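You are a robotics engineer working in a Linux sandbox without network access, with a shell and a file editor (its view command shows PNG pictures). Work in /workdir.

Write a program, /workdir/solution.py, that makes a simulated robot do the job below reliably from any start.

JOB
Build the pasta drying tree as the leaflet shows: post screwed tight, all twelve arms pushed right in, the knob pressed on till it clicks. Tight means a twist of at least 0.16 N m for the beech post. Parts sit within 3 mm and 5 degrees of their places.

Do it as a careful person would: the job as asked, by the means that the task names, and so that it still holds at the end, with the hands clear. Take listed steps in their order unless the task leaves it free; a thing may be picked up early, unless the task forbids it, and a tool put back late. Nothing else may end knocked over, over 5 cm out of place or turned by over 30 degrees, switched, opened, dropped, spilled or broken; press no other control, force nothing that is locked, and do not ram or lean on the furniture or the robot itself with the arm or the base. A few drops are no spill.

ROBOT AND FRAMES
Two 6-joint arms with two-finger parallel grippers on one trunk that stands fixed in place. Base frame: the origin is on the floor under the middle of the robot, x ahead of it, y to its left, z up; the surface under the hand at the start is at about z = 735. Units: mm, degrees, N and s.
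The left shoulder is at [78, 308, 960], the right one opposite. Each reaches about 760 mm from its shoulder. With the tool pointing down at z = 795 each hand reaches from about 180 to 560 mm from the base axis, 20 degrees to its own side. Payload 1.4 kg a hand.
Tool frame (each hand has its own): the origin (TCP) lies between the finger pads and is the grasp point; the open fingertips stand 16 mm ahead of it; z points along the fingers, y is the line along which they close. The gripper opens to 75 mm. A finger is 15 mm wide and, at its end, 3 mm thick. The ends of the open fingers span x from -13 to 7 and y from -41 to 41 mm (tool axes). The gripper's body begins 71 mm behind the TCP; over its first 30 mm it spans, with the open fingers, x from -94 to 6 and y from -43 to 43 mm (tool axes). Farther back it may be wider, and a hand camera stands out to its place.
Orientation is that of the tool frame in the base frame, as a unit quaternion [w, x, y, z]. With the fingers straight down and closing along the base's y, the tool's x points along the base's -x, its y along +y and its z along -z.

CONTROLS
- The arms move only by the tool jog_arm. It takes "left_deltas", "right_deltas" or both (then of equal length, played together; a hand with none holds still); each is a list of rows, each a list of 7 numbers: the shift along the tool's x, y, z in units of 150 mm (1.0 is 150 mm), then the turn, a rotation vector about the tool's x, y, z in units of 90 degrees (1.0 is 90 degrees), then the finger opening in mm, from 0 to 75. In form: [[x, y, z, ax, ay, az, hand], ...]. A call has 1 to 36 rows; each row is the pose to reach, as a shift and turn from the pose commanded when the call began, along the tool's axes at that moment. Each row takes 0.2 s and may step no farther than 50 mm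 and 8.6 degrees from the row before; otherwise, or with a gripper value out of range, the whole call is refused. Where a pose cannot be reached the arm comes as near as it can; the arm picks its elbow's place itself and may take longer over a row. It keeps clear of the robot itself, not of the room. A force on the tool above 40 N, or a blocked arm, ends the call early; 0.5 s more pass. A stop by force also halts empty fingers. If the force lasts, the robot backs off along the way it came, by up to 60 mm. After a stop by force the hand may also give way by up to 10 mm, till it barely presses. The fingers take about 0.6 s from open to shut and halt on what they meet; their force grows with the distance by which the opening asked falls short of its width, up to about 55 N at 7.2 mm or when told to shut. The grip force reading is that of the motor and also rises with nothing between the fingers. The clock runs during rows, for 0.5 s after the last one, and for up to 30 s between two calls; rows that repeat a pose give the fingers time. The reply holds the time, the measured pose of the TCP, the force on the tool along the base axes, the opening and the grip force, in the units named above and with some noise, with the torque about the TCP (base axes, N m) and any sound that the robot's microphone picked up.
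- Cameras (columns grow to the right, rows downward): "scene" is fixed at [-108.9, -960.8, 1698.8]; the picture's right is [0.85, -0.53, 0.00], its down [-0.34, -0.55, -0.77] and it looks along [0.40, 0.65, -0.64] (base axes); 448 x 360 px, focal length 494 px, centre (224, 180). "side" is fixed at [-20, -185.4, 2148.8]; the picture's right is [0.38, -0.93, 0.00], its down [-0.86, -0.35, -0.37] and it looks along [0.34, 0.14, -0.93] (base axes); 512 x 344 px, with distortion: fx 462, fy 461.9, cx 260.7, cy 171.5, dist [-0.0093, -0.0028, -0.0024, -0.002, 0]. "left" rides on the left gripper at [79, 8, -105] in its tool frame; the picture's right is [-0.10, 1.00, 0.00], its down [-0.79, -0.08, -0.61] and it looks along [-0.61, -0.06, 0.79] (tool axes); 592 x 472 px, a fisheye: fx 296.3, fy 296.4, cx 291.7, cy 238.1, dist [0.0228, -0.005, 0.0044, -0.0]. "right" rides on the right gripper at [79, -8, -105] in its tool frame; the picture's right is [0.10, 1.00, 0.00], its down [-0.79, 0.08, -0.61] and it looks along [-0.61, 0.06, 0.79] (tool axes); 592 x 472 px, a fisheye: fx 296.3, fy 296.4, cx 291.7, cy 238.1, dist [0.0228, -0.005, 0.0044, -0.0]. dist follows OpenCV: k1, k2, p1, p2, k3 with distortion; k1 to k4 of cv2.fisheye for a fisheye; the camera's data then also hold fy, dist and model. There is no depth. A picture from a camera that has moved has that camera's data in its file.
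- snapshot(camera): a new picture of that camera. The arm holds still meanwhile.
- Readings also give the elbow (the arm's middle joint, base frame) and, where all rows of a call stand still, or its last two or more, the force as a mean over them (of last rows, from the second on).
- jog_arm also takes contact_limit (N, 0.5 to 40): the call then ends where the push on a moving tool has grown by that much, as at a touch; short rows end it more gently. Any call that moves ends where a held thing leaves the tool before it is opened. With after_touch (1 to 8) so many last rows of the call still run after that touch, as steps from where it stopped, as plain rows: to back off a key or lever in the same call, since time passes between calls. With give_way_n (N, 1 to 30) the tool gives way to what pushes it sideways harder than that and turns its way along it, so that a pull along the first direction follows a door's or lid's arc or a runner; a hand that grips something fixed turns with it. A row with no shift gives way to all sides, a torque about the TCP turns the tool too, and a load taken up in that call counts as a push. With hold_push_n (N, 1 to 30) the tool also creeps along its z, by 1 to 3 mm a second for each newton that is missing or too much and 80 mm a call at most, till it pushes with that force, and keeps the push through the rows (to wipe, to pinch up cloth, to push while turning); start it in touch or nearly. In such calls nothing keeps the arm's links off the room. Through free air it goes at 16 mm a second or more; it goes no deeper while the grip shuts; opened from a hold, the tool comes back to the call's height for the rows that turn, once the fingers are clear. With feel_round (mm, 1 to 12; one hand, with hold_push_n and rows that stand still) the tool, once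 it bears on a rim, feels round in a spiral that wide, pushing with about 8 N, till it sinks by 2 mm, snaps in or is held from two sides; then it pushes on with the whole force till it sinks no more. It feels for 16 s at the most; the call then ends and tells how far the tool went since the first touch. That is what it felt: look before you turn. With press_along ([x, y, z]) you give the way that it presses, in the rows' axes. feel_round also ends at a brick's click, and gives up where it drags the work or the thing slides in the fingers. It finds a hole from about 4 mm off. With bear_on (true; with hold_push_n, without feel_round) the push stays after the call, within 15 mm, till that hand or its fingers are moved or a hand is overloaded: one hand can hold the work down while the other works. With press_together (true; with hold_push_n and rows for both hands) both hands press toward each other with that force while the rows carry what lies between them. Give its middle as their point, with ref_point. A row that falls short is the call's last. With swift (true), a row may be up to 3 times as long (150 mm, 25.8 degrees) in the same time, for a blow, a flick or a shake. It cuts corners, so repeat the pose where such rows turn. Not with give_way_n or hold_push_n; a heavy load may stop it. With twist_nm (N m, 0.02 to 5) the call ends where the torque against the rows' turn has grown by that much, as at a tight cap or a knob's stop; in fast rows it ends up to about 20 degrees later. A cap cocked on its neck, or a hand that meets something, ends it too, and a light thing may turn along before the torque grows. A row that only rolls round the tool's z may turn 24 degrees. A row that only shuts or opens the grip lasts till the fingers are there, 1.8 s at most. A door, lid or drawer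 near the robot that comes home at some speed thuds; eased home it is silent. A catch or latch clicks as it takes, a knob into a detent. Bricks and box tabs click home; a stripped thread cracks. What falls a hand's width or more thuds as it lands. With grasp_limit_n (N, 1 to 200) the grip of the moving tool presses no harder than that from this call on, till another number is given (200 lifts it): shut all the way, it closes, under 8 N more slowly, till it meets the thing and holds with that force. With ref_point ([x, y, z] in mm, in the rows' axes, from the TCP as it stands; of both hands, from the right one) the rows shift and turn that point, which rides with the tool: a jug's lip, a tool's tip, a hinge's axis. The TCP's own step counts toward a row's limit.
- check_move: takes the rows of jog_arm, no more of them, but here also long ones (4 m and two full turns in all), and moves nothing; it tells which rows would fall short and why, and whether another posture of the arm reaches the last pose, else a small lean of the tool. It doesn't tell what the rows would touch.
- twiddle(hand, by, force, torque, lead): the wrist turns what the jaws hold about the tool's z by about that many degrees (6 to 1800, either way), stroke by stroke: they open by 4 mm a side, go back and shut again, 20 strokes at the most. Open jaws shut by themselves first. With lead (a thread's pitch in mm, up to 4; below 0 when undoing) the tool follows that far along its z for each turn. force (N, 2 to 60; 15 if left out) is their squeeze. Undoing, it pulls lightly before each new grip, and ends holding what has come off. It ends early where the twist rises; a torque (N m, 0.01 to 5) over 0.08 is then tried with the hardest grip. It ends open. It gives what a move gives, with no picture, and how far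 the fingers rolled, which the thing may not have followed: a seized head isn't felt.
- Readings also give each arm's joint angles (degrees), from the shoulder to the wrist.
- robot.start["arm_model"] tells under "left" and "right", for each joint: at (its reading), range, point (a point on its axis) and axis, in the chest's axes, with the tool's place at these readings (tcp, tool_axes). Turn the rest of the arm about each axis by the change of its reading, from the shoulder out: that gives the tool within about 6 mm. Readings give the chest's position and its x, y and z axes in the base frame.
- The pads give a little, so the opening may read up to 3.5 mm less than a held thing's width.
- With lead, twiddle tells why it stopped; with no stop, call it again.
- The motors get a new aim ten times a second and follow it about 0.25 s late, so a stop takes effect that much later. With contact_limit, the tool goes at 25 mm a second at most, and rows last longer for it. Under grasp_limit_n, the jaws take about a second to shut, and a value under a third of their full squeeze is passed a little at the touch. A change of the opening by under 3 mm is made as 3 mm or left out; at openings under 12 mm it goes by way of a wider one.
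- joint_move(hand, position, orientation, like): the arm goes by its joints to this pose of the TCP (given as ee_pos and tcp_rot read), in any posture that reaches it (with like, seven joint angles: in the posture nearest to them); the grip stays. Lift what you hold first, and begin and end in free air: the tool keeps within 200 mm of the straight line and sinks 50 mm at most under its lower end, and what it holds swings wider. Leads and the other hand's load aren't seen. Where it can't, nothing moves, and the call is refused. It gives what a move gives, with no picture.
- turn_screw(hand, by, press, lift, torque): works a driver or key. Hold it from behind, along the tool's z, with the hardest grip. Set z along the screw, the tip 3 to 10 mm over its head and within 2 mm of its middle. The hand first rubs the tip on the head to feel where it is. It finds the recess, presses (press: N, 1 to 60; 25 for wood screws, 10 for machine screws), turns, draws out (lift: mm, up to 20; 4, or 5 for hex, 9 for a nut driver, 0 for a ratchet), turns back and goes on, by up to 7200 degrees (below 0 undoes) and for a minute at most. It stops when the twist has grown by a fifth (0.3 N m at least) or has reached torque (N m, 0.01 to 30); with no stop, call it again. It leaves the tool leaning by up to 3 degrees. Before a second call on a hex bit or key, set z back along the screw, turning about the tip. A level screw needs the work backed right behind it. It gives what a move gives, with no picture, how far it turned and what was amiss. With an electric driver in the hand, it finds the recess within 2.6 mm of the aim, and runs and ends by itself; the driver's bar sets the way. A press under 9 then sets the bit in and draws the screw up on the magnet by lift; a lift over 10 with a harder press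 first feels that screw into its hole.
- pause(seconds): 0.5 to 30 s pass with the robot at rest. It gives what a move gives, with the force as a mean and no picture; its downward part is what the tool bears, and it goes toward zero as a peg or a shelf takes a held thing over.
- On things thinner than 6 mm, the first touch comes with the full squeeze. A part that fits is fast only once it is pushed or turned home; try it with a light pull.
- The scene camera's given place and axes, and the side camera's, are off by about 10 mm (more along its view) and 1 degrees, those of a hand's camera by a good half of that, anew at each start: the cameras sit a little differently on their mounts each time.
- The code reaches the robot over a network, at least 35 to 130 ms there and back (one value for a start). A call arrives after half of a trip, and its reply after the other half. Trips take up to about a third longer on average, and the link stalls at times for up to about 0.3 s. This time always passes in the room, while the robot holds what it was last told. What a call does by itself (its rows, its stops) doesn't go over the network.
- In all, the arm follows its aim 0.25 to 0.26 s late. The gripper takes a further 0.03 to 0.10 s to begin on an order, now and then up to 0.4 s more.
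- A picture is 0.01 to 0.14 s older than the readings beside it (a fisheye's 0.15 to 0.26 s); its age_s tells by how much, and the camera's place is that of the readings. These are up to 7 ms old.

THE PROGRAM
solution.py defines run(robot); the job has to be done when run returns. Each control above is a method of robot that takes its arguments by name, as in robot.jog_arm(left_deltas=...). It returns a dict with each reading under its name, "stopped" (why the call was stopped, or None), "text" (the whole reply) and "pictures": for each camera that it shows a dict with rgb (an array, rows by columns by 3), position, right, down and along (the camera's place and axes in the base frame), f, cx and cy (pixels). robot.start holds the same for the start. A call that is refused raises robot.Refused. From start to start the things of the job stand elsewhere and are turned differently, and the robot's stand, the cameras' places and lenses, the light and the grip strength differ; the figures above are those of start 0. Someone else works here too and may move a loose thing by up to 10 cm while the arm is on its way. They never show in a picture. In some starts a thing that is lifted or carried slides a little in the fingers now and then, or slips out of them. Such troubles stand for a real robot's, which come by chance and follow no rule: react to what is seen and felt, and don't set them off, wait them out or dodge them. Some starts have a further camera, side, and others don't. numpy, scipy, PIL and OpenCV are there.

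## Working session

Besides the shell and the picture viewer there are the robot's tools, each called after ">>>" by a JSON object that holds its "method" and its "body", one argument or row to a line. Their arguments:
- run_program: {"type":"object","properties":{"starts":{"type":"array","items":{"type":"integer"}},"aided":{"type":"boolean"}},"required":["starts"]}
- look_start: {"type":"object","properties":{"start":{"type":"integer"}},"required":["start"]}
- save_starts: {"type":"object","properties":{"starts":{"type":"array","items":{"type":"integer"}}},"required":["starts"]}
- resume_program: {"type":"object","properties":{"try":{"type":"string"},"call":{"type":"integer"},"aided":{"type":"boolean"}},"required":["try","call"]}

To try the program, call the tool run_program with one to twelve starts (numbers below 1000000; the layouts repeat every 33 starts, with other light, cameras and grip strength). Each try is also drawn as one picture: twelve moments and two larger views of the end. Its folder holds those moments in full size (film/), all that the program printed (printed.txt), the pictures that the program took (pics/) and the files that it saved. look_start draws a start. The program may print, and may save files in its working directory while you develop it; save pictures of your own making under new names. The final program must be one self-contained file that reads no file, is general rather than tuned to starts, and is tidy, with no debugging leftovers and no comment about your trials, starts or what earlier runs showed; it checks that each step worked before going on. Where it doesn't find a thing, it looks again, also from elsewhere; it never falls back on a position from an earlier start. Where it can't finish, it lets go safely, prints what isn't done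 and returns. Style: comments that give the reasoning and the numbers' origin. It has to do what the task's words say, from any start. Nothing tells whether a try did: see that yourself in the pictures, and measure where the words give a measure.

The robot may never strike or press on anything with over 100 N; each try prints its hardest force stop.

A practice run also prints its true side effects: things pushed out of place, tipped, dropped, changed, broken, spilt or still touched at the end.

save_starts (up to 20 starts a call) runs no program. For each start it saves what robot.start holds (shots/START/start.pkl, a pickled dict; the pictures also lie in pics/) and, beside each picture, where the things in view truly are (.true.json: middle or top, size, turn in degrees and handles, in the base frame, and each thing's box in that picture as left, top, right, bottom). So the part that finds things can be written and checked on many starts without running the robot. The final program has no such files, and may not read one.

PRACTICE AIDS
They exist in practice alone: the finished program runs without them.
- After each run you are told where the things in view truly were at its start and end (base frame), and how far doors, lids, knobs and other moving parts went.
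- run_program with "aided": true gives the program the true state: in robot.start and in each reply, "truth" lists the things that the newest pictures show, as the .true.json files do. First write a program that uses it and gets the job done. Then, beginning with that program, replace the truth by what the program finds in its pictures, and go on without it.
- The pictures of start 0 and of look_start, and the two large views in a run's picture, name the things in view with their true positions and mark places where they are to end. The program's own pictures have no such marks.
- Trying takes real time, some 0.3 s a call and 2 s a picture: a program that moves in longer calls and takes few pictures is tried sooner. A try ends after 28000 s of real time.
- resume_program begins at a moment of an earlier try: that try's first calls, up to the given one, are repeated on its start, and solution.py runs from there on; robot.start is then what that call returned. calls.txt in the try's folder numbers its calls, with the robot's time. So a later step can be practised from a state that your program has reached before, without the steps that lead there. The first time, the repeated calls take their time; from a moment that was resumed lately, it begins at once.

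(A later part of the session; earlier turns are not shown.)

```bash
cd /workdir && cat src/p4_job.py src/dev_head.py src/dev_tail.py build.py replay.py
```

```text
# ---------------------------------------------------------------- the job

# Joint readings from which the two cameras see the whole table from some 40 cm up. The wrist
# turns both ways between them, so that its errors can be told from the other joints'.
SURVEY = np.array([[-5, -5, 92, 86, 90, 0], [5, 12, 78, 72, 95, 75],
                   [30, 5, 85, 70, 90, 0], [-5, 10, 80, 78, 85, -80]], float)
HOVER = 60.0                                    # how far short of a grasp the hand stops to look


def level(shift, turn):
    """The spread of a thing that lies flat at a known height."""
    return np.array([shift, shift, 0.5, 0.1, 0.1, turn])


class Job(Rig):

    def __init__(self, robot):
        super().__init__(robot)
        self.racks = {arm: self.add("rack", RACK, RACK_RAILS) for arm in self.arms}
        self.foot, self.post = self.add("foot", FOOT, STUD), self.add("post", POST)
        self.knob = self.add("knob", KNOB)
        self.steps = ["survey", "set_post", "screw_post"]

    # ---- finding

    def review(self, views, things):
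        """Fits things to pictures taken before; True if each fits well in at least one."""
        best = np.zeros(len(things))
        for view in views:
            self.drift(view.arm, view.q)
            best = np.maximum(best, [self.see(view, thing) or 0 for thing in things])
        return bool((best > 0.7).all())

    def adopt(self, thing, guesses, views, spread):
        """Takes the likeliest of the guessed poses and fits it."""
        thing.pose = thing.holder = None
        if not guesses:
            return False
        self.put(thing, max(guesses, key=lambda pose: sum(v.likeness(thing, pose) for v in views)), spread)
        return self.review(views, [thing])

    def find_rack(self, arm, views):
        rack = self.racks[arm]
        pose, best = guess_rack([v for v in views if v.arm is arm], arm.side)
        if pose is None:
            return False
        self.put(rack, pose, level(4, 2))
        self.drift(arm, best.q)
        self.tie(rack, best)
        return self.review(sorted((v for v in views if v.arm is arm), key=lambda v: norm(v.q - best.q)), [rack])

    def find_foot(self, views):
        return self.adopt(self.foot, guess_foot(views), views, level(8, 0.1))

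    def find_post(self, views):
        post = self.post
        post.solids, post.holes = POST[:1], []
        found = self.adopt(post, guess_post(views, self.solids([post], frames=True)), views, [6, 6, 5, 2, 2, 2])
        post.solids, post.holes = list(POST), list(HOLES)
        if not found:
            return False
        pose, score = turned_to_holes(views, post.pose, HOLES, may_flip=post.pose[2, 2] < 0.5)
        self.put(post, pose, [3, 3, 3, 1, 1, 1])
        self.loosen(post, [0, 0, 2, 0, 0, 3], pose[:3, :3])
        return score > 0.8 and self.review(views, [post])

    def find_knob(self, views):
        return self.adopt(self.knob, guess_knob(views), views, [4, 4, 1, 3, 3, 10])

    def map_table(self, views):
        """Where the table is bare, where low things lie that are not tracked, and where the leaflet is."""
        self.bare = np.max([from_above([view], TABLE)["table"] for view in views], 0) > 0.6
        self.bare |= covered(self.solids(frames=True), 7)
        other = cv2.morphologyEx(np.uint8(~self.bare), cv2.MORPH_OPEN, np.ones((3, 3))) > 0
        self.clutter = distance_to(other)
        # The leaflet leans away, so from here it covers the plane from its lower edge backwards.
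        white = (from_above(views, TABLE)["marble"] > 0.5) & other & (GRID[..., 0] > 520)
        self.leaflet = distance_to(cv2.morphologyEx(np.uint8(white), cv2.MORPH_OPEN, np.ones((7, 7))) > 0)

    def survey(self):
        views = []
        for q in SURVEY:
            moves = {arm: self.rows(arm, through([arm.told, q]), TRAVEL) for arm in self.arms}
            self.play({arm: rows + rows[-1:] for arm, rows in moves.items()})
            for arm in self.arms:
                views.append(self.picture(arm))
                self.see_fingers(views[-1])
        found = [self.find_rack(arm, views) for arm in self.arms]
        self.review(views, list(self.racks.values()))
        found += [self.find_foot(views), self.find_post(views), self.find_knob(views)]
        if not all(found):
            raise GiveUp(f"not all parts found {found}")
        self.review(views, self.things)
        self.map_table(views)

    # ---- taking and placing

    def scene(self, *first):
        """The things worth fitting to a picture, these ones first."""
        return list(first) + [t for t in self.things if t.pose is not None and not t.holder and t not in first]

    def take(self, arm, thing, grasp, width, opening):
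        """Grips a thing with the tool at grasp in its frame; False if it was not there to be had."""
        self.travel({arm: arm.reading_for(backed(thing.pose @ grasp, HOVER))}, opening)
        self.loosen(thing, [1, 1, 0.2, 0.2, 0.2, 0.5])
        _, (fit, *_) = self.look(arm, *self.scene(thing))
        if not fit or fit < 0.5:
            return False
        goal = thing.pose @ grasp
        path = np.vstack([self.line(arm, backed(goal, HOVER / 2)),
                          self.line(arm, goal, arm.reading_for(backed(goal, HOVER / 2)))])
        rows = self.rows(arm, path, STEADY)
        self.play({arm: rows + rows[-1:]})
        self.settle({arm: goal}, 2)
        pose = inv(arm.tool()) @ thing.pose
        self.squeeze({arm: 0})
        if abs(arm.width + 1 - width) > 3:
            return False
        pose = arm.tool() @ pose
        self.put(thing, pose, [1, 1, 1, 1, 1, 1], arm)
        arm.load = 0.26 if thing is self.post else 0.0
        return True

    def stroke_range(self, arm, grasp, at):
        """The widest run of azimuths, clockwise, in which the hand can hold the post upright at a place."""
        turns = np.arange(270, -271, -10)
        q = arm.rough_reading_for(frame(spin(2, turns), at) @ grasp)
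        good = leeway(q) > 8
        if good.any():
            good[good] = self.clearance(arm, q[good], [self.post], 75, load=False, partner=False) > 8
        best, begin = (0, 0), 0
        for i in range(1, len(turns)):
            if not (good[i] and good[i - 1] and abs(q[i] - q[i - 1]).max() < 25):
                begin = i
            best = max(best, (turns[begin] - turns[i], turns[begin]))
        return best

    def plan_post(self, seat):
        """The arm and the grasp (in the post's frame) that can both pick the post up and screw it on."""
        plans = []
        for arm in self.arms:
            for height, lean, flip in zip(*combinations((80, 115), (18, 5, -10), (0, 180))):
                grasp = backed(frame(pointing(0, 90 - lean, flip), height * Z), 4)
                span = self.stroke_range(arm, grasp, seat)[0]
                grasps = frame(spin(2, np.arange(0, 360, 10))) @ grasp
                tools = self.post.pose @ grasps
                q, before = arm.rough_reading_for(tools), arm.rough_reading_for(backed(tools, HOVER))
                slack = np.minimum(leeway(q), leeway(before))
                good = (slack > 4) & (tools[:, 2, 2] < (0.2 if self.post.pose[2, 2] > 0.5 else -0.5))
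                if span < 40 or not good.any():
                    continue
                room = np.minimum(*(self.clearance(arm, at[good], [self.post], 66, partner=False) for at in (q, before)))
                score = (min(span, 120) / 6 + np.minimum(slack[good], 20) + 4 * np.minimum(room, 6)
                         - 12 * tools[good, 2, 2] - flip / 18 + lean / 4)
                plans.append((score.max(), arm, grasps[good][score.argmax()], (height, lean, flip, span, room[score.argmax()], slack[good][score.argmax()])))
        if not plans:
            raise GiveUp("the post is out of reach")
        dbg("post plan", [(p[0], p[1].name, p[3]) for p in [max(plans, key=lambda plan: plan[0])]])  #D
        return max(plans, key=lambda plan: plan[0])[1:3]

    def set_post(self):
        seat = carry(self.foot.pose, FOOT_H * Z)
        arm, grasp = self.plan_post(seat)
        if not self.take(arm, self.post, grasp, 2 * POST_R, 66):
            raise GiveUp("post not taken")
        self.glide({arm: shifted(arm.tool(), 50 * Z)}, relative=True)
        self.look(arm, self.post)
        # Upright over the stud, as far anticlockwise as the arm can go.
        level_grasp = inv(self.post.pose)
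        level_grasp = frame(spin(2, -azimuth(level_grasp[:3, 2]))) @ level_grasp
        span, begin = self.stroke_range(arm, level_grasp, seat)
        begin -= max(0, span - 120) / 2
        over = frame(spin(2, begin), seat + (STUD_H + 20) * Z) @ level_grasp
        self.travel({arm: arm.reading_for(over)})
        helper = self.other(arm)
        q = self.viewpoint(helper, seat + 45 * Z, 110, (40, 55), over[:3, 2])
        if q is not None:
            self.travel({helper: q}, 75)
        self.loosen(self.post, [1, 1, 1, 1, 1, 1])
        for lift in (6, 4, 4):
            for a in (arm, helper):
                self.look(a, self.foot, self.post)
            now = self.post.world()
            goal = along(self.foot.pose[:3, 2], carry(self.foot.pose, (FOOT_H + STUD_H + lift) * Z), now[:3, 0])
            off = gap(now, goal)
            dbg("post off", off)  #D
            if norm(off[:2]) < 0.7 and norm(off[3:]) < 0.7 and off[2] > -3:
                break
            self.glide({arm: goal @ inv(self.post.pose)}, GENTLE, relative=True)
            self.settle({arm: goal @ inv(self.post.pose)})
        self.worker, self.span = arm, min(span, 120)

    def screw_post(self):
        arm = self.worker
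        helper = self.other(arm)
        for down in (8, 8, 6):
            self.glide({arm: shifted(arm.tool(), -down * Z)}, 3, relative=True)
            dbg("post over foot", (inv(self.foot.pose) @ self.post.world())[:3, 3])  #D
            if arm.tool()[2, 3] - arm.tool(arm.told)[2, 3] > 6:
                break
        for a in (arm, helper):
            self.look(a, self.foot, self.post)
        dbg("post over foot", (inv(self.foot.pose) @ self.post.world())[:3, 3])  #D

    def finish(self):
        while self.steps:
            getattr(self, self.steps[0])()
            self.steps.pop(0)
            checkpoint(self, self.steps[0] if self.steps else "end")  #D


def run(robot):
    Job(robot).finish()

# ---- development only ----
DBG = dict(file=None, n=0, draw=None)
np.set_printoptions(precision=2, suppress=True, linewidth=220, legacy='1.25')
def dbg(*a):
    if DBG['file']: print(f"[{DBG['n']}]", *[round(float(x), 2) if isinstance(x, (float, np.floating)) else x for x in a], file=DBG['file'], flush=True)
def dbg_see(view, thing, uv, fits, share, change, maha, res):
    dbg(f'  see {view.arm.name[0]} {thing.name} n={len(uv)} share={share:.2f} m={maha:.0f} res={np.median(abs(res[fits])) if fits.any() else 0:.2f}', change)
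    if DBG['draw']: DBG['draw'](view, thing, uv, fits)
def dbg_play(rig, moves, reply, count, options):
    for arm in moves:
        dbg(f'play {arm.name[0]} rows={count} t={reply["time_s"]} at', place(arm.tool()).round(1), 'lag', gap(arm.tool(), arm.tool(arm.told)).round(1), 'F', arm.force, 'w', arm.width, options or '', reply['stopped'] or '', [(k, v) for k, v in reply.items() if not k.startswith(('left_', 'right_', 'chest', 'left j', 'right j')) and k not in ('stopped', 'text', 'time_s', 'pictures', 'truth')] or '')
import pickle as _pickle, io as _io, zlib as _zlib, base64 as _b64
class _Pk(_pickle.Pickler):
    def persistent_id(s, o):
        if isinstance(o, type) and globals().get(o.__name__) is o and o.__module__ == Thing.__module__: return o.__name__
        if o is DBG.get('robot'): return '_robot'
class _Un(_pickle.Unpickler):
    def persistent_load(s, k): return DBG['robot'] if k == '_robot' else globals()[k]
def checkpoint(job, tag):
    b = _io.BytesIO(); _Pk(b).dump(job); open(f'ck_{DBG["n"]}_{tag}.bin', 'wb').write(_zlib.compress(b.getvalue())); dbg('CHECKPOINT', tag)
def restore(data):
    return _Un(_io.BytesIO(_zlib.decompress(data))).load()


# ---- development wrapper ----
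import json as _json, time as _time, traceback as _tb
class _Rec:
    def __init__(s, robot):
        s._r = robot; s.Refused = robot.Refused; s.start = robot.start; s.t0 = _time.time()
        s._f = open('calls.jsonl', 'w'); s._w('start', {}, robot.start)
    def _w(s, name, kw, r):
        d = {k: v for k, v in r.items() if k != 'pictures'}
        d['pictures'] = {c: {k: v for k, v in p.items() if k != 'rgb'} for c, p in r.get('pictures', {}).items()}
        s._f.write(_json.dumps(dict(n=DBG['n'], name=name, kw=kw, r=d, real=round(_time.time() - s.t0, 1)), default=lambda o: o.tolist()) + '\n'); s._f.flush()
        if name == 'snapshot' and r.get('truth'):
            th = r['truth']; th = th['things'] if isinstance(th, dict) else th
            line = ' '.join(t['name'][:5] + str([round(v) for v in (*t['centre'], t['yaw'], t['tilt'])]).replace(' ', '') for t in th if t['name'] in ('marble foot', 'beech post', 'red top knob') or (t['name'] == 'dowel arm' and t['centre'][2] != 757))
            if line != DBG.get('truth'): dbg('TRUTH', line)
            DBG['truth'] = line
    def __getattr__(s, name):
        if name.startswith('__'): raise AttributeError(name)
        def call(**kw):
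            DBG['n'] += 1
            try: r = getattr(s._r, name)(**kw)
            except s.Refused as e:
                s._w(name, kw, {'refused': str(e)}); raise
            s._w(name, kw, r); return r
        return call
_run = run
def run(robot):
    DBG['file'] = open('dbg.txt', 'w'); DBG['n'] = globals().get('FIRST_CALL', 0); DBG['robot'] = rec = _Rec(robot)
    try:
        job = restore(_b64.b64decode(STATE)) if 'STATE' in globals() else None
        if 'experiment' in globals(): experiment(job or Job(rec))
        elif job: job.finish()
        else: _run(rec)
    except Exception:
        dbg(_tb.format_exc()); print(_tb.format_exc()[-500:])
"""build.py [final] [exp=file.py] [ck=path.bin] [out=path]"""
import sys,re,base64,glob
a=dict(x.split('=') if '=' in x else (x,1) for x in sys.argv[1:])
P=[open(f).read() for f in sorted(glob.glob('/workdir/src/p[0-9]_*.py'))]
if 'final' in a:
    s=''.join(l for l in ''.join(P).splitlines(True) if not l.rstrip().endswith('#D'))
else:
    s=P[0]+open('/workdir/src/dev_head.py').read()+''.join(P[1:])
    if 'exp' in a: s+='\n'+open(a['exp']).read()
    if 'ck' in a:
        f=glob.glob(a['ck'])[0]; n=int(f.split('ck_')[-1].split('_')[0]); s+=f'\nSTATE="{base64.b64encode(open(f,"rb").read()).decode()}"\nFIRST_CALL={n}\n'; print(f,n)
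    s+=open('/workdir/src/dev_tail.py').read()
compile(s,'solution.py','exec'); open(a.get('out','/workdir/solution.py'),'w').write(s)
"""replay.py rundir [exp=..] [ck=..]: runs the current sources on a try's recorded replies (draws the fits into v/)"""
import sys,json,glob,subprocess,os,numpy as np,cv2
from PIL import Image
def load(d,extra=()):
    f=f'/tmp/dev_sol{os.getpid()}.py'
    subprocess.run(['python3','/workdir/build.py','out='+f,*extra],check=True)
    g={'__name__':'sol'}; exec(compile(open(f).read(),f,'exec'),g); return g
class Done(BaseException): pass
class Fake:
    class Refused(Exception): pass
    def __init__(s,d,first=0):
        s.L=[json.loads(l) for l in open(d+'/calls.jsonl')]; s.P={}
        for f in sorted(glob.glob(d+'/pics/*t.json')): s.P.setdefault(tuple(json.load(open(f))['position']),[]).append(f[:-5]+'.png')
        s.start=s.L[0]['r']; s.L=[l for l in s.L[1:] if l['n']>first]
    def __getattr__(s,name):
        if name.startswith('__'): raise AttributeError(name)
        def call(**kw):
            if not s.L or s.L[0]['name']!=name: raise Done(f'{name} vs {s.L[0]["name"] if s.L else None}')
            r=s.L.pop(0)['r']
            for c,p in r.get('pictures',{}).items():
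                fs=s.P[tuple(p['position'])]; p['rgb']=np.array(Image.open(fs.pop(0) if len(fs)>1 else fs[0]).convert('RGB'))
            return r
        return call
def drawer(g,tag=''):
    D={}
    def draw(v,t,uv,fits):
        n=getattr(v,'n',None) or g['DBG']['n']; v.n=n
        if n not in D: D[n]=cv2.resize(v.rgb.astype(np.uint8),None,fx=2,fy=2,interpolation=cv2.INTER_CUBIC)
        for q,f in zip(uv,fits): cv2.circle(D[n],tuple((q*2+.5).round().astype(int)),1,(0,60,255) if f else (255,0,255),-1)
    g['DBG']['draw']=draw
    return lambda:[Image.fromarray(im).save(f'/workdir/v/r{tag}{n}.png') for n,im in D.items()]
if __name__=='__main__':
    d=os.path.abspath(glob.glob(sys.argv[1])[0]); g=load(d,sys.argv[2:]); os.makedirs('/tmp/rp',exist_ok=True); os.chdir('/tmp/rp'); save=drawer(g)
    try: g['run'](Fake(d,g.get('FIRST_CALL',0)))
    except Done as e: print('replay ended:',e)
    save()
```

```bash
cd /workdir && for s in 22 6; do echo == $s; grep -E 'TRUTH|torque' runs/010_start$s/dbg.txt | cut -c1-100 | tail -12; done;  for s in 3 5; do echo == $s; grep -v '  see' runs/010_start$s/dbg.txt | cut -c1-220 | sed -n '17,70p'; done; ls runs/010_start3; cat runs/010_start3/printed.txt
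```

```text
== 22
[45] torque [0.61, -0.75, 0.07]
[48] TRUTH marbl[462,-71,752,62,0] beech[462,-71,892,124,0] red t[439,-210,751,-110,88]
[51] torque [0.55, -0.45, 0.09]
[54] TRUTH marbl[466,-69,752,61,0] beech[466,-69,892,66,0] red t[439,-210,751,-110,88]
[57] torque [0.12, 0.27, 0.05]
[60] TRUTH marbl[468,-66,752,59,0] beech[468,-66,891,-14,0] red t[439,-210,751,-110,88]
[63] torque [0.24, 0.17, 0.11]
[66] TRUTH marbl[470,-64,752,58,0] beech[470,-64,891,-92,0] red t[439,-210,751,-110,88]
[69] torque [0.35, 0.04, 0.09]
[72] TRUTH marbl[473,-65,752,59,0] beech[473,-65,890,-171,0] red t[439,-210,751,-110,88]
[75] torque [0.33, 0.03, 0.06]
[78] TRUTH marbl[473,-65,752,59,0] beech[473,-65,889,109,0] red t[439,-210,751,-110,88]
== 6
[51] torque [-0.1, -0.47, 0.08]
[54] TRUTH marbl[378,36,752,91,0] beech[378,36,891,-64,0] red t[320,-104,751,-24,88]
[57] torque [0.25, -0.53, 0.11]
[60] TRUTH marbl[375,41,752,86,0] beech[375,41,890,-146,0] red t[320,-104,751,-24,88]
[63] torque [0.2, -0.49, 0.15]
[66] TRUTH marbl[374,43,752,84,0] beech[374,43,890,149,0] red t[320,-104,751,-24,88]
[69] torque [0.27, -0.48, 0.13]
[72] TRUTH marbl[374,42,752,85,0] beech[374,42,889,74,0] red t[320,-104,751,-24,88]
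[75] torque [0.12, -0.55, 0.05]
[78] TRUTH marbl[374,42,752,84,0] beech[374,42,889,-9,0] red t[320,-104,751,-24,88]
[81] torque [0.11, -0.53, 0.09]
[84] TRUTH marbl[375,41,752,85,0] beech[375,41,888,-87,0] red t[320,-104,751,-24,88]
== 3
[12] CHECKPOINT set_post
[12] post plan [(67.11303924146068, 'left', (115, 5, 0, 110, 3.893399380079927, 32.48779555519552))]
[13] play l rows=13 t=18.9 at [332.8  73.  821.3] lag [-0.  -1.3 -2.1  0.   0.1  0.1] F [ 1.6 -0.7  0.7] w 66.0   
[15] play l rows=6 t=20.8 at [328.9  70.7 760.3] lag [-1.5 -0.7 -0.7 -0.3 -0.   0.2] F [-0.4 -0.1  0.7] w 66.0   
[16] play l rows=2 t=21.9 at [327.7  70.9 759.7] lag [-0.3 -0.9 -0.1 -0.2 -0.  -0. ] F [ 0.1  1.4 -0.1] w 43.3   
[17] play l rows=5 t=23.5 at [328.9  69.8 805.6] lag [-1.3  0.4  3.6 -0.1  0.1  0.1] F [ 0.9 -1.3 -4.2] w 43.3   
[18] TRUTH marbl[465,-9,752,-140,0] beech[337,72,802,94,90] red t[259,-54,751,-123,88]
[19] play l rows=15 t=27.2 at [463.8 -13.6 902.8] lag [-0.8  1.3  3.7 -1.3 -1.2  0.6] F [ 0.4 -0.2 -0.8] w 43.3   
[20] play r rows=8 t=29.4 at [490.2 -98.3 864.4] lag [ 0.4  0.7 -1.3  0.5 -0.   0.5] F [-5.1  0.3 -0.4] w 75.0   
[21] TRUTH marbl[465,-9,752,-140,0] beech[466,-12,912,29,2] red t[259,-54,751,-123,88]
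[22] post off [-3.61  0.69 -9.61 -1.28  1.4  -0.01]
[23] play l rows=6 t=31.3 at [463.6 -10.9 893.5] lag [ 0.7  0.8  4.  -1.6 -0.8  0.7] F [ 0.8 -1.6 -3.7] w 43.3   
[24] play l rows=3 t=32.5 at [462.7 -10.3 890.5] lag [ 2.   0.3  7.1 -1.6 -1.2  0.8] F [ 0.7 -0.7 -5.1] w 43.3   
[25] play l rows=2 t=33.4 at [463.6 -10.6 893.6] lag [ 2.3  0.1  6.9 -1.1 -1.2  0.7] F [ 0.7 -2.5 -2.2] w 43.4   
[26] play l rows=2 t=34.3 at [463.8 -10.7 894.1] lag [ 2.4  0.   6.3 -0.9 -1.1  0.7] F [-0.7  1.4 -3.3] w 43.4   
[27] TRUTH marbl[465,-9,752,-140,0] beech[464,-8,903,29,1] red t[259,-54,751,-123,88]
[28] post off [ 0.21 -0.77 -2.77 -0.2   0.06 -0.  ]
[29] play l rows=2 t=35.5 at [462.1 -12.4 893.1] lag [ 2.4  0.   4.3 -0.9 -0.9  0.7] F [-0.5  0.8 -1.3] w 43.4   
[30] play l rows=2 t=36.4 at [461.8 -12.1 892.5] lag [ 2.2  0.3  3.1 -1.2 -0.9  0.7] F [-1.1  1.6 -2.1] w 43.4   
[31] play l rows=2 t=37.4 at [461.9 -11.4 891.5] lag [ 1.9 -0.1  2.8 -1.4 -1.   0.7] F [ 0.3 -0.4 -2.3] w 43.4   
[32] TRUTH marbl[465,-9,752,-140,0] beech[464,-8,901,29,0] red t[259,-54,751,-123,88]
[33] post off [ 0.28 -1.07 -0.63 -0.2   0.    0.  ]
[34] play l rows=2 t=38.5 at [461.6 -11.5 890.4] lag [ 2.  -0.6  3.  -1.6 -0.9  0.6] F [-1.8  1.4 -1.3] w 43.4   
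[35] play l rows=2 t=39.4 at [461.2 -12.  889.1] lag [ 2.2 -0.4  5.  -1.3 -1.2  0.5] F [ 0.6  1.3 -3.1] w 43.4   
[36] play l rows=3 t=40.6 at [461.5 -12.2 889.8] lag [ 2.   0.   6.2 -1.1 -1.3  0.6] F [-0.9  1.1 -2.4] w 43.4   
[37] play l rows=2 t=41.5 at [462.2 -12.6 891.7] lag [ 1.2  0.9  5.6 -0.7 -1.   0.6] F [ 0.1 -2.2 -3. ] w 43.4   
[37] CHECKPOINT screw_post
[38] play l rows=4 t=42.9 at [462.4 -12.3 884.9] lag [ 1.   0.6  4.4 -0.8 -1.   0.6] F [-2.2  1.7 -1.3] w 43.4   
[38] post over foot [ 1.64 -1.2  32.82]
[39] play l rows=4 t=44.2 at [463.1 -11.8 882.8] lag [ 0.3  0.  -1.4 -1.2 -0.6  0.4] F [-0.8 -0.6  3.9] w 43.4   
[39] post over foot [ 3.2   0.19 30.78]
[40] play l rows=3 t=45.4 at [463.6 -11.3 881.9] lag [-0.2 -0.4 -6.5 -1.4 -0.1  0.1] F [-0.9 -0.4  6.2] w 43.4   
[40] post over foot [ 4.6   1.22 29.92]
[41] TRUTH marbl[465,-9,752,-141,0] beech[465,-9,893,29,0] red t[259,-54,751,-123,88]
[42] post over foot [ 4.17  1.61 30.06]
[42] CHECKPOINT end
[43] play r rows=7 t=47.5 at [ 504.1 -143.7  898.1] lag [ 0.  -2.2 -1.3 -0.5 -0.  -0.1] F [-5.6  0.7  0. ] w 75.0   
[43] stroke 0
[44] play l rows=19 t=51.9 at [465.6  -9.4 881.3] lag [-0.9  1.7 -5.9  0.3  1.6 -0.1] F [-2.8 -0.9  0.8] w 43.4   
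[44] torque [-0.19, -0.19, 0.03]
[45] play l rows=2 t=53.0 at [464.5  -9.  878.8] lag [ 0.1  1.4 -3.4  0.3  1.1 -0.1] F [-1.3  0.   1.2] w 62.4   
[46] play l rows=13 t=56.2 at [464.7 -11.  877.6] lag [-0.9 -0.5 -1.2  0.   0.   0.3] F [-1.2  3.9  1.4] w 62.4   
[47] TRUTH marbl[466,-14,752,-137,0] beech[466,-14,892,-51,0] red t[259,-54,751,-123,88]
[48] post over foot [  0.98  -3.8   32.16  -0.97   1.36 128.97]
[49] play l rows=2 t=58.0 at [465.6 -15.4 878. ] lag [-1.7  3.5 -1.8  0.3 -0.1  1.4] F [ 4.6 -3.8  1.8] w 43.9   
[49] CHECKPOINT stroke0
[49] stroke 1
[50] play l rows=19 t=62.4 at [458.4 -12.7 876.4] lag [ 6.   4.7 -0.2 -0.4  0.7  2.1] F [-4.9  0.   0.5] w 43.7   
[50] torque [0.23, -0.36, 0.1]
[51] play l rows=2 t=64.0 at [457.7 -13.1 877. ] lag [ 6.7  5.1 -0.8 -0.3  0.8  2.4] F [-0.7 -0.4  0. ] w 61.8   
[52] play l rows=13 t=67.1 at [465.3 -11.7 878.1] lag [-1.4 -0.1 -1.9 -0.1  0.   0.4] F [-1.   2.7  1.3] w 61.8   
[53] TRUTH marbl[455,-14,752,-148,0] beech[455,-14,892,-132,0] red t[259,-54,751,-123,88]
[54] post over foot [ 0.79 -1.03 31.04 -0.9   0.12 47.23]
[55] play l rows=2 t=68.5 at [466.3 -13.7 878.6] lag [-1.8  1.9 -2.4  0.  -0.   0.6] F [0.7 0.2 1.4] w 42.4   
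== 5
[12] CHECKPOINT set_post
[12] post plan [(70.55116630060141, 'right', (115, 18, 0, 110, 40.7245600628572, 28.14075873818717))]
[13] play r rows=11 t=19.2 at [327.2 107.9 881.3] lag [-0.8  1.1 -1.5  0.2  0.4  0.1] F [1.7 0.3 0.6] w 66.1   
[15] play r rows=6 t=21.2 at [310.4 163.6 863.1] lag [ 0.5  1.4 -1.3  0.1  0.1 -0.1] F [-1.7 -1.9  1.8] w 66.1   
[16] play r rows=2 t=23.0 at [311.1 164.3 862.4] lag [-0.2  0.7 -0.6  0.3 -0.1 -0. ] F [-0.5 -0.5  2.4] w 43.3   
[17] play r rows=6 t=24.8 at [308.7 161.6 902.8] lag [ 2.4  3.2  7.5  1.4 -0.9  0.1] F [ 0.7 -0.1 -4.1] w 43.3   
[18] TRUTH marbl[428,3,752,0,0] beech[309,166,913,-103,2] red t[281,-80,757,-117,0]
[19] play r rows=9 t=27.4 at [431.6  -4.9 902.7] lag [-2.8  3.6  4.   1.1 -0.4  1.2] F [-0.9 -0.1 -1. ] w 43.3   
[20] play l rows=14 t=30.9 at [337.3   3.9 861.8] lag [ 1.5 -1.1  1.2 -0.3 -0.3  0.2] F [0.7 0.4 1.4] w 74.9   
[21] TRUTH marbl[428,3,752,0,0] beech[433,-1,911,-118,0] red t[281,-80,757,-117,0]
[22] post off [ -1.17   3.17 -10.45  -0.31   0.01   0.  ]
[23] play r rows=4 t=32.6 at [426.8  -1.8 895.2] lag [-0.3  3.8  3.3  1.2 -1.1  0.7] F [ 1.3  0.4 -1.8] w 43.3   
[24] play r rows=3 t=33.8 at [429.3  -1.6 893.2] lag [ 0.   4.1  4.4  1.1 -0.8  0.6] F [ 1.2  0.4 -1.2] w 43.3   
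[25] play r rows=2 t=34.8 at [429.8  -0.9 893.9] lag [-0.1  3.8  4.6  1.  -0.7  0.8] F [-3.  -1.3 -1.5] w 43.3   
[26] TRUTH marbl[428,3,752,0,0] beech[432,4,900,-119,0] red t[281,-80,757,-117,0]
[27] post off [-0.97 -1.39 -0.83  0.05  0.01 -0.  ]
[28] play r rows=2 t=36.2 at [429.   -1.  892.8] lag [-0.1  2.6  4.7  1.1 -0.9  0.8] F [-0.6 -0.3 -1. ] w 43.3   
[29] play r rows=2 t=37.2 at [429.2  -1.1 893.1] lag [ 0.5  2.   4.   1.3 -1.1  0.7] F [-1.3 -1.3 -1.2] w 43.3   
[30] play r rows=2 t=38.2 at [429.4  -2.2 891.7] lag [ 0.8  2.4  4.6  1.2 -0.7  0.8] F [-0.1 -0.9 -2. ] w 43.3   
[31] play r rows=2 t=39.3 at [430.6  -1.9 892.1] lag [-0.   2.6  4.7  1.3 -0.9  1. ] F [-2.9 -1.3 -1.1] w 43.3   
[32] TRUTH marbl[428,3,752,0,0] beech[432,3,898,-119,0] red t[281,-80,757,-117,0]
[33] post off [-0.72 -0.27  0.97  0.11 -0.28  0.  ]
[34] play r rows=2 t=40.6 at [428.6  -2.5 890.6] lag [ 0.6  2.9  7.   1.4 -1.3  1. ] F [ 2.7  1.3 -3.3] w 43.3   
[35] play r rows=2 t=41.6 at [430.2  -1.7 892.5] lag [ 0.1  2.8  6.8  1.5 -1.4  0.9] F [ 1.6  0.9 -2.5] w 43.3   
[35] CHECKPOINT screw_post
[36] play r rows=5 t=43.2 at [430.7  -1.2 888.1] lag [-0.4  2.2  3.3  1.2 -1.   0.7] F [ 0.9 -0.7  0.7] w 43.3   
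[36] post over foot [ 1.61  1.16 34.79]
[37] play r rows=5 t=44.8 at [428.9   0.9 887. ] lag [ 1.4  0.1 -3.6 -0.2 -0.7 -0.3] F [-1.6 -1.6  5.2] w 43.3   
[37] post over foot [ 0.26  6.14 33.86]
[38] play r rows=4 t=46.3 at [428.7   3.4 886.2] lag [ 1.5 -2.4 -8.8 -1.4 -0.2 -1.2] F [-1.  -2.3  7.3] w 43.3   
[38] post over foot [ 0.97 11.   33.26]
[39] TRUTH marbl[428,3,752,0,0] beech[431,7,895,-116,2] red t[281,-80,757,-117,0]
[40] post over foot [ 1.08 11.68 32.29]
[40] CHECKPOINT end
[41] play l rows=7 t=48.6 at [287.3   3.8 894.9] lag [-1.1  0.2  1.4 -0.  -0.4  0.2] F [ 0.  -0.1 -2.1] w 74.9   
[41] stroke 0
[42] play r rows=18 t=51.5 at [431.1   4.4 885.1] lag [-0.4  0.6  0.2  0.  -0.   0.1] F [ 2.   0.7 -0.3] w 43.3   [('right hand out of reach, approached as far as the arm can', 'row 11 (row 11: the arm would meet the oth
[42] torque [0.12, -0.01, 0.03]
[43] play r rows=2 t=52.7 at [429.2   1.7 879.4] lag [ 1.5  3.3  5.9  0.9 -1.1  0.7] F [-1.  -1.1 -0.8] w 62.3   
[44] play r rows=33 t=57.3 at [426.7   4.5 881.2] lag [ 0.5 -0.5 -0.1  0.   0.  -0.1] F [-6.3 -0.1  0.2] w 62.3   [('right hand out of reach, approached as far as the arm can', 'row 20 (row 20: joint 4, 6 at its end (1 i
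[45] TRUTH marbl[428,3,752,0,0] beech[494,143,770,152,97] red t[281,-80,757,-117,0]
[46] post over foot [   7.67    3.17   26.35    3.04    0.16 -161.32]
[47] play r rows=2 t=59.0 at [428.    4.5 881.4] lag [-0.8 -0.6 -0.3  0.   0.4 -0.1] F [-2.1 -0.3  0.6] w 0.0   
calls.jsonl
calls.txt
ck_12_set_post.bin
ck_37_screw_post.bin
ck_42_end.bin
ck_49_stroke0.bin
ck_55_stroke1.bin
ck_61_stroke2.bin
ck_67_stroke3.bin
ck_73_stroke4.bin
ck_79_stroke5.bin
ck_85_stroke6.bin
ck_91_stroke7.bin
dbg.txt
film
film.png
pics
printed.txt
solution.py
```

```bash
cd /workdir && python3 - <<'E'
import json
for s in (6,22):
    L=[json.loads(l) for l in open(f'runs/010_start{s}/calls.jsonl')]
    last=None
    for l in L:
        th=l['r'].get('truth')
        if th and l['name']=='snapshot':
            th=th['things'] if isinstance(th,dict) else th
            p=[t for t in th if t['name']=='beech post']
            if p: last=p[0]
    print(last)
E
```

```text
{'name': 'beech post', 'centre': [375.0, 41.0, 888.0], 'size': [44.0, 44.0, 250.0], 'yaw': -87.0, 'tilt': 0, 'foot_top_z': [763.0, 1013.0]}
{'name': 'beech post', 'centre': [473.0, -65.0, 889.0], 'size': [44.0, 44.0, 250.0], 'yaw': 109.0, 'tilt': 0, 'foot_top_z': [764.0, 1014.0]}
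```

```bash
cd /workdir && sed -n '/^\[18\]/,/^\[41\]/p' runs/010_start5/dbg.txt | grep -E 'see|TRUTH|off' | cut -c1-150; cp runs/010_start5/solution.py /tmp/s5.py; python3 replay.py runs/010_start5 exp=e3.py 2>&1 | tail -2; python3 mont.py v/m.png 2 0.7 v/r32.png v/r33.png v/r21.png v/r22.png
```

```text
[18] TRUTH marbl[428,3,752,0,0] beech[309,166,913,-103,2] red t[281,-80,757,-117,0]
[18]   see r post n=62 share=0.56 m=4 res=0.15 [-1.27 -0.46  0.91  0.33  0.39  0.55 -0.13]
[21] TRUTH marbl[428,3,752,0,0] beech[433,-1,911,-118,0] red t[281,-80,757,-117,0]
[21]   see r post n=46 share=0.62 m=13 res=0.14 [ 0.64  2.64 -1.9   0.73 -0.27  1.75 -0.03]
[22]   see l foot n=73 share=0.99 m=5 res=0.33 [ 2.56  2.76 -0.18  0.46 -0.14  0.23 -0.04]
[22]   see l post n=58 share=0.69 m=19 res=0.30 [-2.39 -0.28  3.32  0.64 -0.16  0.24  0.21]
[22] post off [ -1.17   3.17 -10.45  -0.31   0.01   0.  ]
[26] TRUTH marbl[428,3,752,0,0] beech[432,4,900,-119,0] red t[281,-80,757,-117,0]
[26]   see r post n=43 share=0.64 m=1 res=0.11 [ 0.06  0.12 -0.29 -0.03  0.02 -0.04 -0.06]
[27]   see l foot n=72 share=0.99 m=2 res=0.33 [ 0.55  0.17 -0.06 -0.01  0.03  0.04 -0.06]
[27]   see l post n=68 share=0.65 m=9 res=0.22 [ 0.38  0.33 -0.16 -0.38 -0.03 -0.29 -0.02]
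[27] post off [-0.97 -1.39 -0.83  0.05  0.01 -0.  ]
[32] TRUTH marbl[428,3,752,0,0] beech[432,3,898,-119,0] red t[281,-80,757,-117,0]
[32]   see r post n=46 share=0.57 m=1 res=0.12 [ 0.02  0.13 -0.11 -0.01  0.02  0.14 -0.03]
[33]   see l foot n=72 share=0.97 m=1 res=0.31 [ 0.29  0.12 -0.13  0.    0.02  0.02 -0.05]
[33]   see l post n=65 share=0.66 m=4 res=0.13 [ 0.02  0.56 -0.42 -0.12  0.01 -0.07 -0.01]
[33] post off [-0.72 -0.27  0.97  0.11 -0.28  0.  ]
[39] TRUTH marbl[428,3,752,0,0] beech[431,7,895,-116,2] red t[281,-80,757,-117,0]
[39]   see r post n=49 share=0.31 m=27 res=0.46 [ 0.13 -1.16  0.17  0.03 -0.09  0.23  0.37]
[40]   see l foot n=71 share=0.94 m=0 res=0.29 [ 0.16 -0.18  0.05 -0.02  0.02  0.   -0.04]
[40]   see l post n=54 share=0.18 m=41 res=0.43 [ 1.96 -3.52  1.29 -0.11 -0.19 -0.34  0.  ]
```

View /workdir/v/m.png

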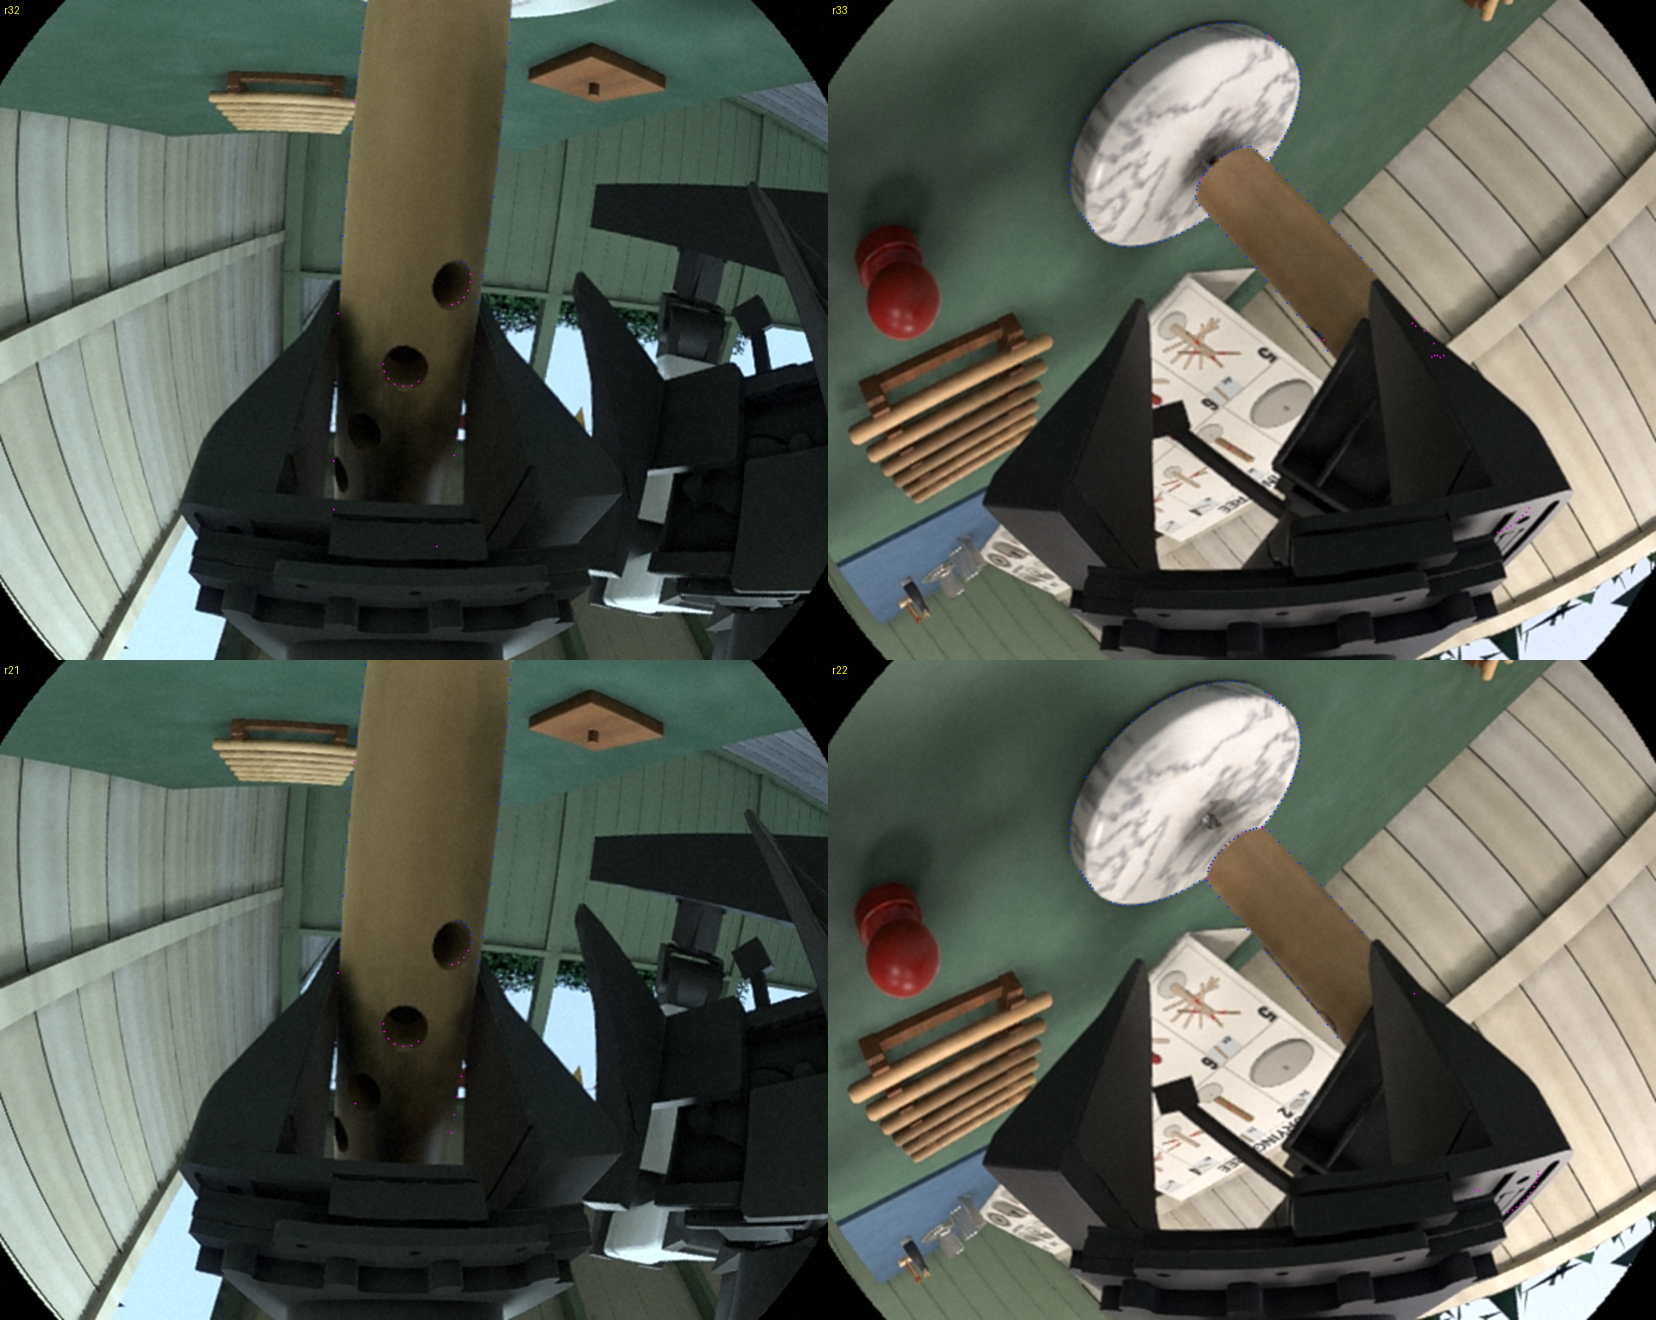

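```bash
cd /workdir && cat cal0.py | head -20; python3 - <<'E'
import json,glob,numpy as np
f=glob.glob('shots/0/**/*.true.json',recursive=True); print(f)
d=json.load(open(f[0])); th=d['things'] if isinstance(d,dict) else d
for t in th[:8]: print(t)
print(set(t['name'] for t in th))
E
cat plot.py; cat fakebot.py
```

```text
from vis0 import *
import glob,sys,pickle,os
def truth(s):
    th={}
    for f in glob.glob(f'shots/{s%33}/pics/*.true.json'):
        for t in json.load(open(f))['things']: th[(t['name'],tuple(t['centre']))]=t
    return list(th.values())
def dowels(s):
    th=truth(s); dw=[t for t in th if t['name']=='dowel arm']; C=np.array([t['centre'] for t in dw]); o=np.argsort(C[:,1]); out=[]
    for g in(o[:6],o[6:]):
        c=C[g]; m=c.mean(0); d=unit((np.arange(6)-2.5)@(c-m)); a=np.cross(d,[0,0,1.])
        out+=[(m+38*(k-2.5)*d,a) for k in range(6)]
    return out,np.array([t for t in th if t['name']=='marble foot'][0]['centre'])
def fitcam(im,c,dw,foot,dbg=None):
    f=im.astype(np.float32); R,G,B=f[...,0],f[...,1],f[...,2]
    wood=((R>G*1.05)&(G>B*1.2)&(G>0.62*R)&(R>90)).astype(np.float32); green=((G>R*1.1)&(G>B*1.02)).astype(np.float32)
    white=((f.min(2)>110)&(f.min(2)>0.8*f.max(2))).astype(np.float32)
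    ws=cv2.GaussianBlur(wood,(0,0),2); 
    s=np.linspace(-70,70,8); In=np.vstack([p+np.outer(s,a) for p,a in dw]); Out=np.vstack([p+np.outer(s,a)+sg*16*np.cross(a,[0,0,1]) for p,a in dw for sg in(1,-1)]+[p+np.outer([-90,90],a) for p,a in dw]*2)
    R0=c.R.copy(); best=(-1e9,)
['shots/0/pics/000_side.true.json', 'shots/0/pics/000_scene.true.json', 'shots/0/pics/000_right.true.json', 'shots/0/pics/000_left.true.json']
{'name': 'marble foot', 'centre': [317.0, -64.0, 752.0], 'size': [150.0, 150.0, 35.0], 'yaw': 160.0, 'tilt': 0, 'foot_top_z': [735.0, 770.0], 'box': [238, 212, 287, 260]}
{'name': 'dowel arm', 'centre': [607.0, 360.0, 757.0], 'size': [150.0, 12.0, 12.0], 'yaw': -27.0, 'tilt': 0, 'foot_top_z': [751.0, 763.0], 'box': [161, 97, 198, 125]}
{'name': 'dowel arm', 'centre': [590.0, 326.0, 757.0], 'size': [150.0, 12.0, 12.0], 'yaw': -27.0, 'tilt': 0, 'foot_top_z': [751.0, 763.0], 'box': [168, 104, 205, 132]}
{'name': 'dowel arm', 'centre': [573.0, 292.0, 757.0], 'size': [150.0, 12.0, 12.0], 'yaw': -27.0, 'tilt': 0, 'foot_top_z': [751.0, 763.0], 'box': [175, 112, 212, 140]}
{'name': 'dowel arm', 'centre': [556.0, 258.0, 757.0], 'size': [150.0, 12.0, 12.0], 'yaw': -27.0, 'tilt': 0, 'foot_top_z': [751.0, 763.0], 'box': [181, 119, 219, 148]}
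{'name': 'dowel arm', 'centre': [539.0, 224.0, 757.0], 'size': [150.0, 12.0, 12.0], 'yaw': -27.0, 'tilt': 0, 'foot_top_z': [751.0, 763.0], 'box': [189, 126, 226, 156]}
{'name': 'dowel arm', 'centre': [522.0, 190.0, 757.0], 'size': [150.0, 12.0, 12.0], 'yaw': -27.0, 'tilt': 0, 'foot_top_z': [751.0, 763.0], 'box': [196, 135, 233, 164]}
{'name': 'dowel arm', 'centre': [458.0, -308.0, 757.0], 'size': [150.0, 12.0, 12.0], 'yaw': -3.0, 'tilt': 0, 'foot_top_z': [751.0, 763.0], 'box': [347, 201, 363, 238]}
{'marble foot', 'beech post', 'arm holder', 'red top knob', 'dowel arm'}
import numpy as np,cv2
def grid(cells,out,w=220,h=170):
    """cells: rows of (title,[(x,y),...])"""
    W=np.full((h*len(cells),w*max(map(len,cells)),3),255,np.uint8); cols=[(200,0,0),(0,140,0),(0,0,220),(0,150,200),(180,0,180),(150,150,0),(0,0,0),(120,120,120)]
    for i,row in enumerate(cells):
        for j,(t,ser) in enumerate(row):
            x=np.concatenate([s[0] for s in ser]); y=np.concatenate([s[1] for s in ser]); x0,x1,y0,y1=x.min(),x.max()+1e-9,y.min(),y.max()+1e-9
            im=W[i*h:(i+1)*h,j*w:(j+1)*w]; im[0]=im[:,0]=180
            if y0<0<y1: im[int(h-6-(0-y0)/(y1-y0)*(h-26))]=200
            for k,(a,b) in enumerate(ser):
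                for u,v in zip(a,b): cv2.circle(im,(int(4+(u-x0)/(x1-x0)*(w-8)),int(h-6-(v-y0)/(y1-y0)*(h-26))),1,cols[k%8],-1)
            cv2.putText(im,f'{t} x{x0:.3g}..{x1:.3g} y{y0:.2g}..{y1:.2g}',(3,12),0,.36,(0,0,0),1)
    cv2.imwrite(out,W)
"""plans on recorded survey pictures with a perfect arm, to catch plain errors"""
from replay import *
import pickle
class Plain:
    class Refused(Exception): pass
    def __init__(s,g,d):
        s.g=g; s.start=json.loads(open(d+'/calls.jsonl').readline())['r']; s.start['pictures']={}; s.F=sorted(glob.glob(d+'/pics/*.png'))[4:12]; s.t=0; s.T={}; s.w={'left':75,'right':75}
        for h in s.w: w=s.start[h+'_tcp_rot']; s.T[h]=g['frame'](g['Rotation'].from_quat(w[1:]+w[:1]).as_matrix(),s.start[h+'_ee_pos'])
    def snapshot(s,camera):
        if not s.F: raise Done('no more pictures')
        f=s.F.pop(0); p=json.load(open(f[:-4]+'.json')); p['rgb']=np.array(Image.open(f).convert('RGB')); return dict(pictures={camera:p})
    def jog_arm(s,**kw):
        g=s.g; r=dict(stopped=None)
        for h in s.w:
            if h+'_deltas' in kw:
                x=np.array(kw[h+'_deltas'][-1]); s.T[h]=s.T[h]@g['frame'](g['rot'](x[3:6]*90),x[:3]*150); s.w[h]=x[6]; n=len(kw[h+'_deltas'])
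            q=g['Rotation'].from_matrix(s.T[h][:3,:3]).as_quat(); r.update({h+'_ee_pos':s.T[h][:3,3].tolist(),h+'_tcp_rot':[q[3],*q[:3]],h+'_gripper_width':s.w[h],h+'_force':[0,0,0]})
        s.t+=.2*n+.5; r['time_s']=s.t; return r
if __name__=='__main__':
    g=load(None); os.makedirs('/tmp/rp',exist_ok=True); os.chdir('/tmp/rp')
    for s in sys.argv[1:]:
        try: g['run'](Plain(g,f'/workdir/runs/007_start{s}'))
        except Done as e: pass
        os.system(f"echo {s}; grep -v '  see' dbg.txt | grep -E 'plan|route|Error' | cut -c1-200; tail -1 dbg.txt | cut -c1-150")
```

```bash
cd /workdir && cat > lay.py <<'E'
import json,glob,numpy as np,cv2
def truth(s):
    th={}
    for f in glob.glob(f'/workdir/shots/{s%33}/pics/*.true.json'):
        for t in json.load(open(f))['things']: th[(t['name'],tuple(t['centre']))]=t
    return list(th.values())
def draw(s,k=0.25):
    im=np.full((int(620*k)+12,int(1300*k),3),255,np.uint8)
    P=lambda p:(int((650-p[1])*k),int((760-p[0])*k)+12)
    for t in truth(s):
        c=np.array(t['centre']); a=np.radians(t['yaw']); d=np.array([np.cos(a),np.sin(a),0]); e=np.array([-d[1],d[0],0]); n=t['name']
        if n=='marble foot': cv2.circle(im,P(c),int(75*k),(120,120,120),1)
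        elif n=='dowel arm': cv2.line(im,P(c-75*d),P(c+75*d),(0,120,200),2)
        elif n=='red top knob': cv2.circle(im,P(c),int(18*k),(0,0,255),-1)
        elif n=='beech post':
            if t['tilt']<20: cv2.circle(im,P(c),int(22*k),(0,160,0),-1)
            else: cv2.line(im,P(c-105*e),P(c+105*e),(0,160,0),int(44*k))
        elif n!='arm holder': cv2.circle(im,P(c),int(35*k),(200,0,0),1)
    for y in(300,-300): cv2.circle(im,P([60,y]),int(350*k),(220,200,200),1)
    cv2.drawMarker(im,P([400,0]),(0,0,0),0,6); cv2.putText(im,str(s),(3,14),0,.5,(0,0,0),1); im[0]=im[:,0]=0
    return im
if __name__=='__main__':
    I=[draw(s) for s in range(33)]+[draw(0)*0]*2
    cv2.imwrite('/workdir/v/m.png',np.vstack([np.hstack(I[i:i+5]) for i in range(0,35,5)]))
    print(set(t['name'] for s in range(33) for t in truth(s)))
    print([t for t in truth(3) if t['name']=='beech post'],[t for t in truth(3) if t['name']=='arm holder'])
E
python3 lay.py
```

```text
{'arm holder', 'red top knob', 'dowel arm', 'beech post', 'post holder', 'marble foot'}
[{'name': 'beech post', 'centre': [336.0, 72.0, 757.0], 'size': [44.0, 44.0, 250.0], 'yaw': 96.0, 'tilt': 90, 'foot_top_z': [732.0, 782.0], 'box': [107, -31, 259, 205]}] []
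```

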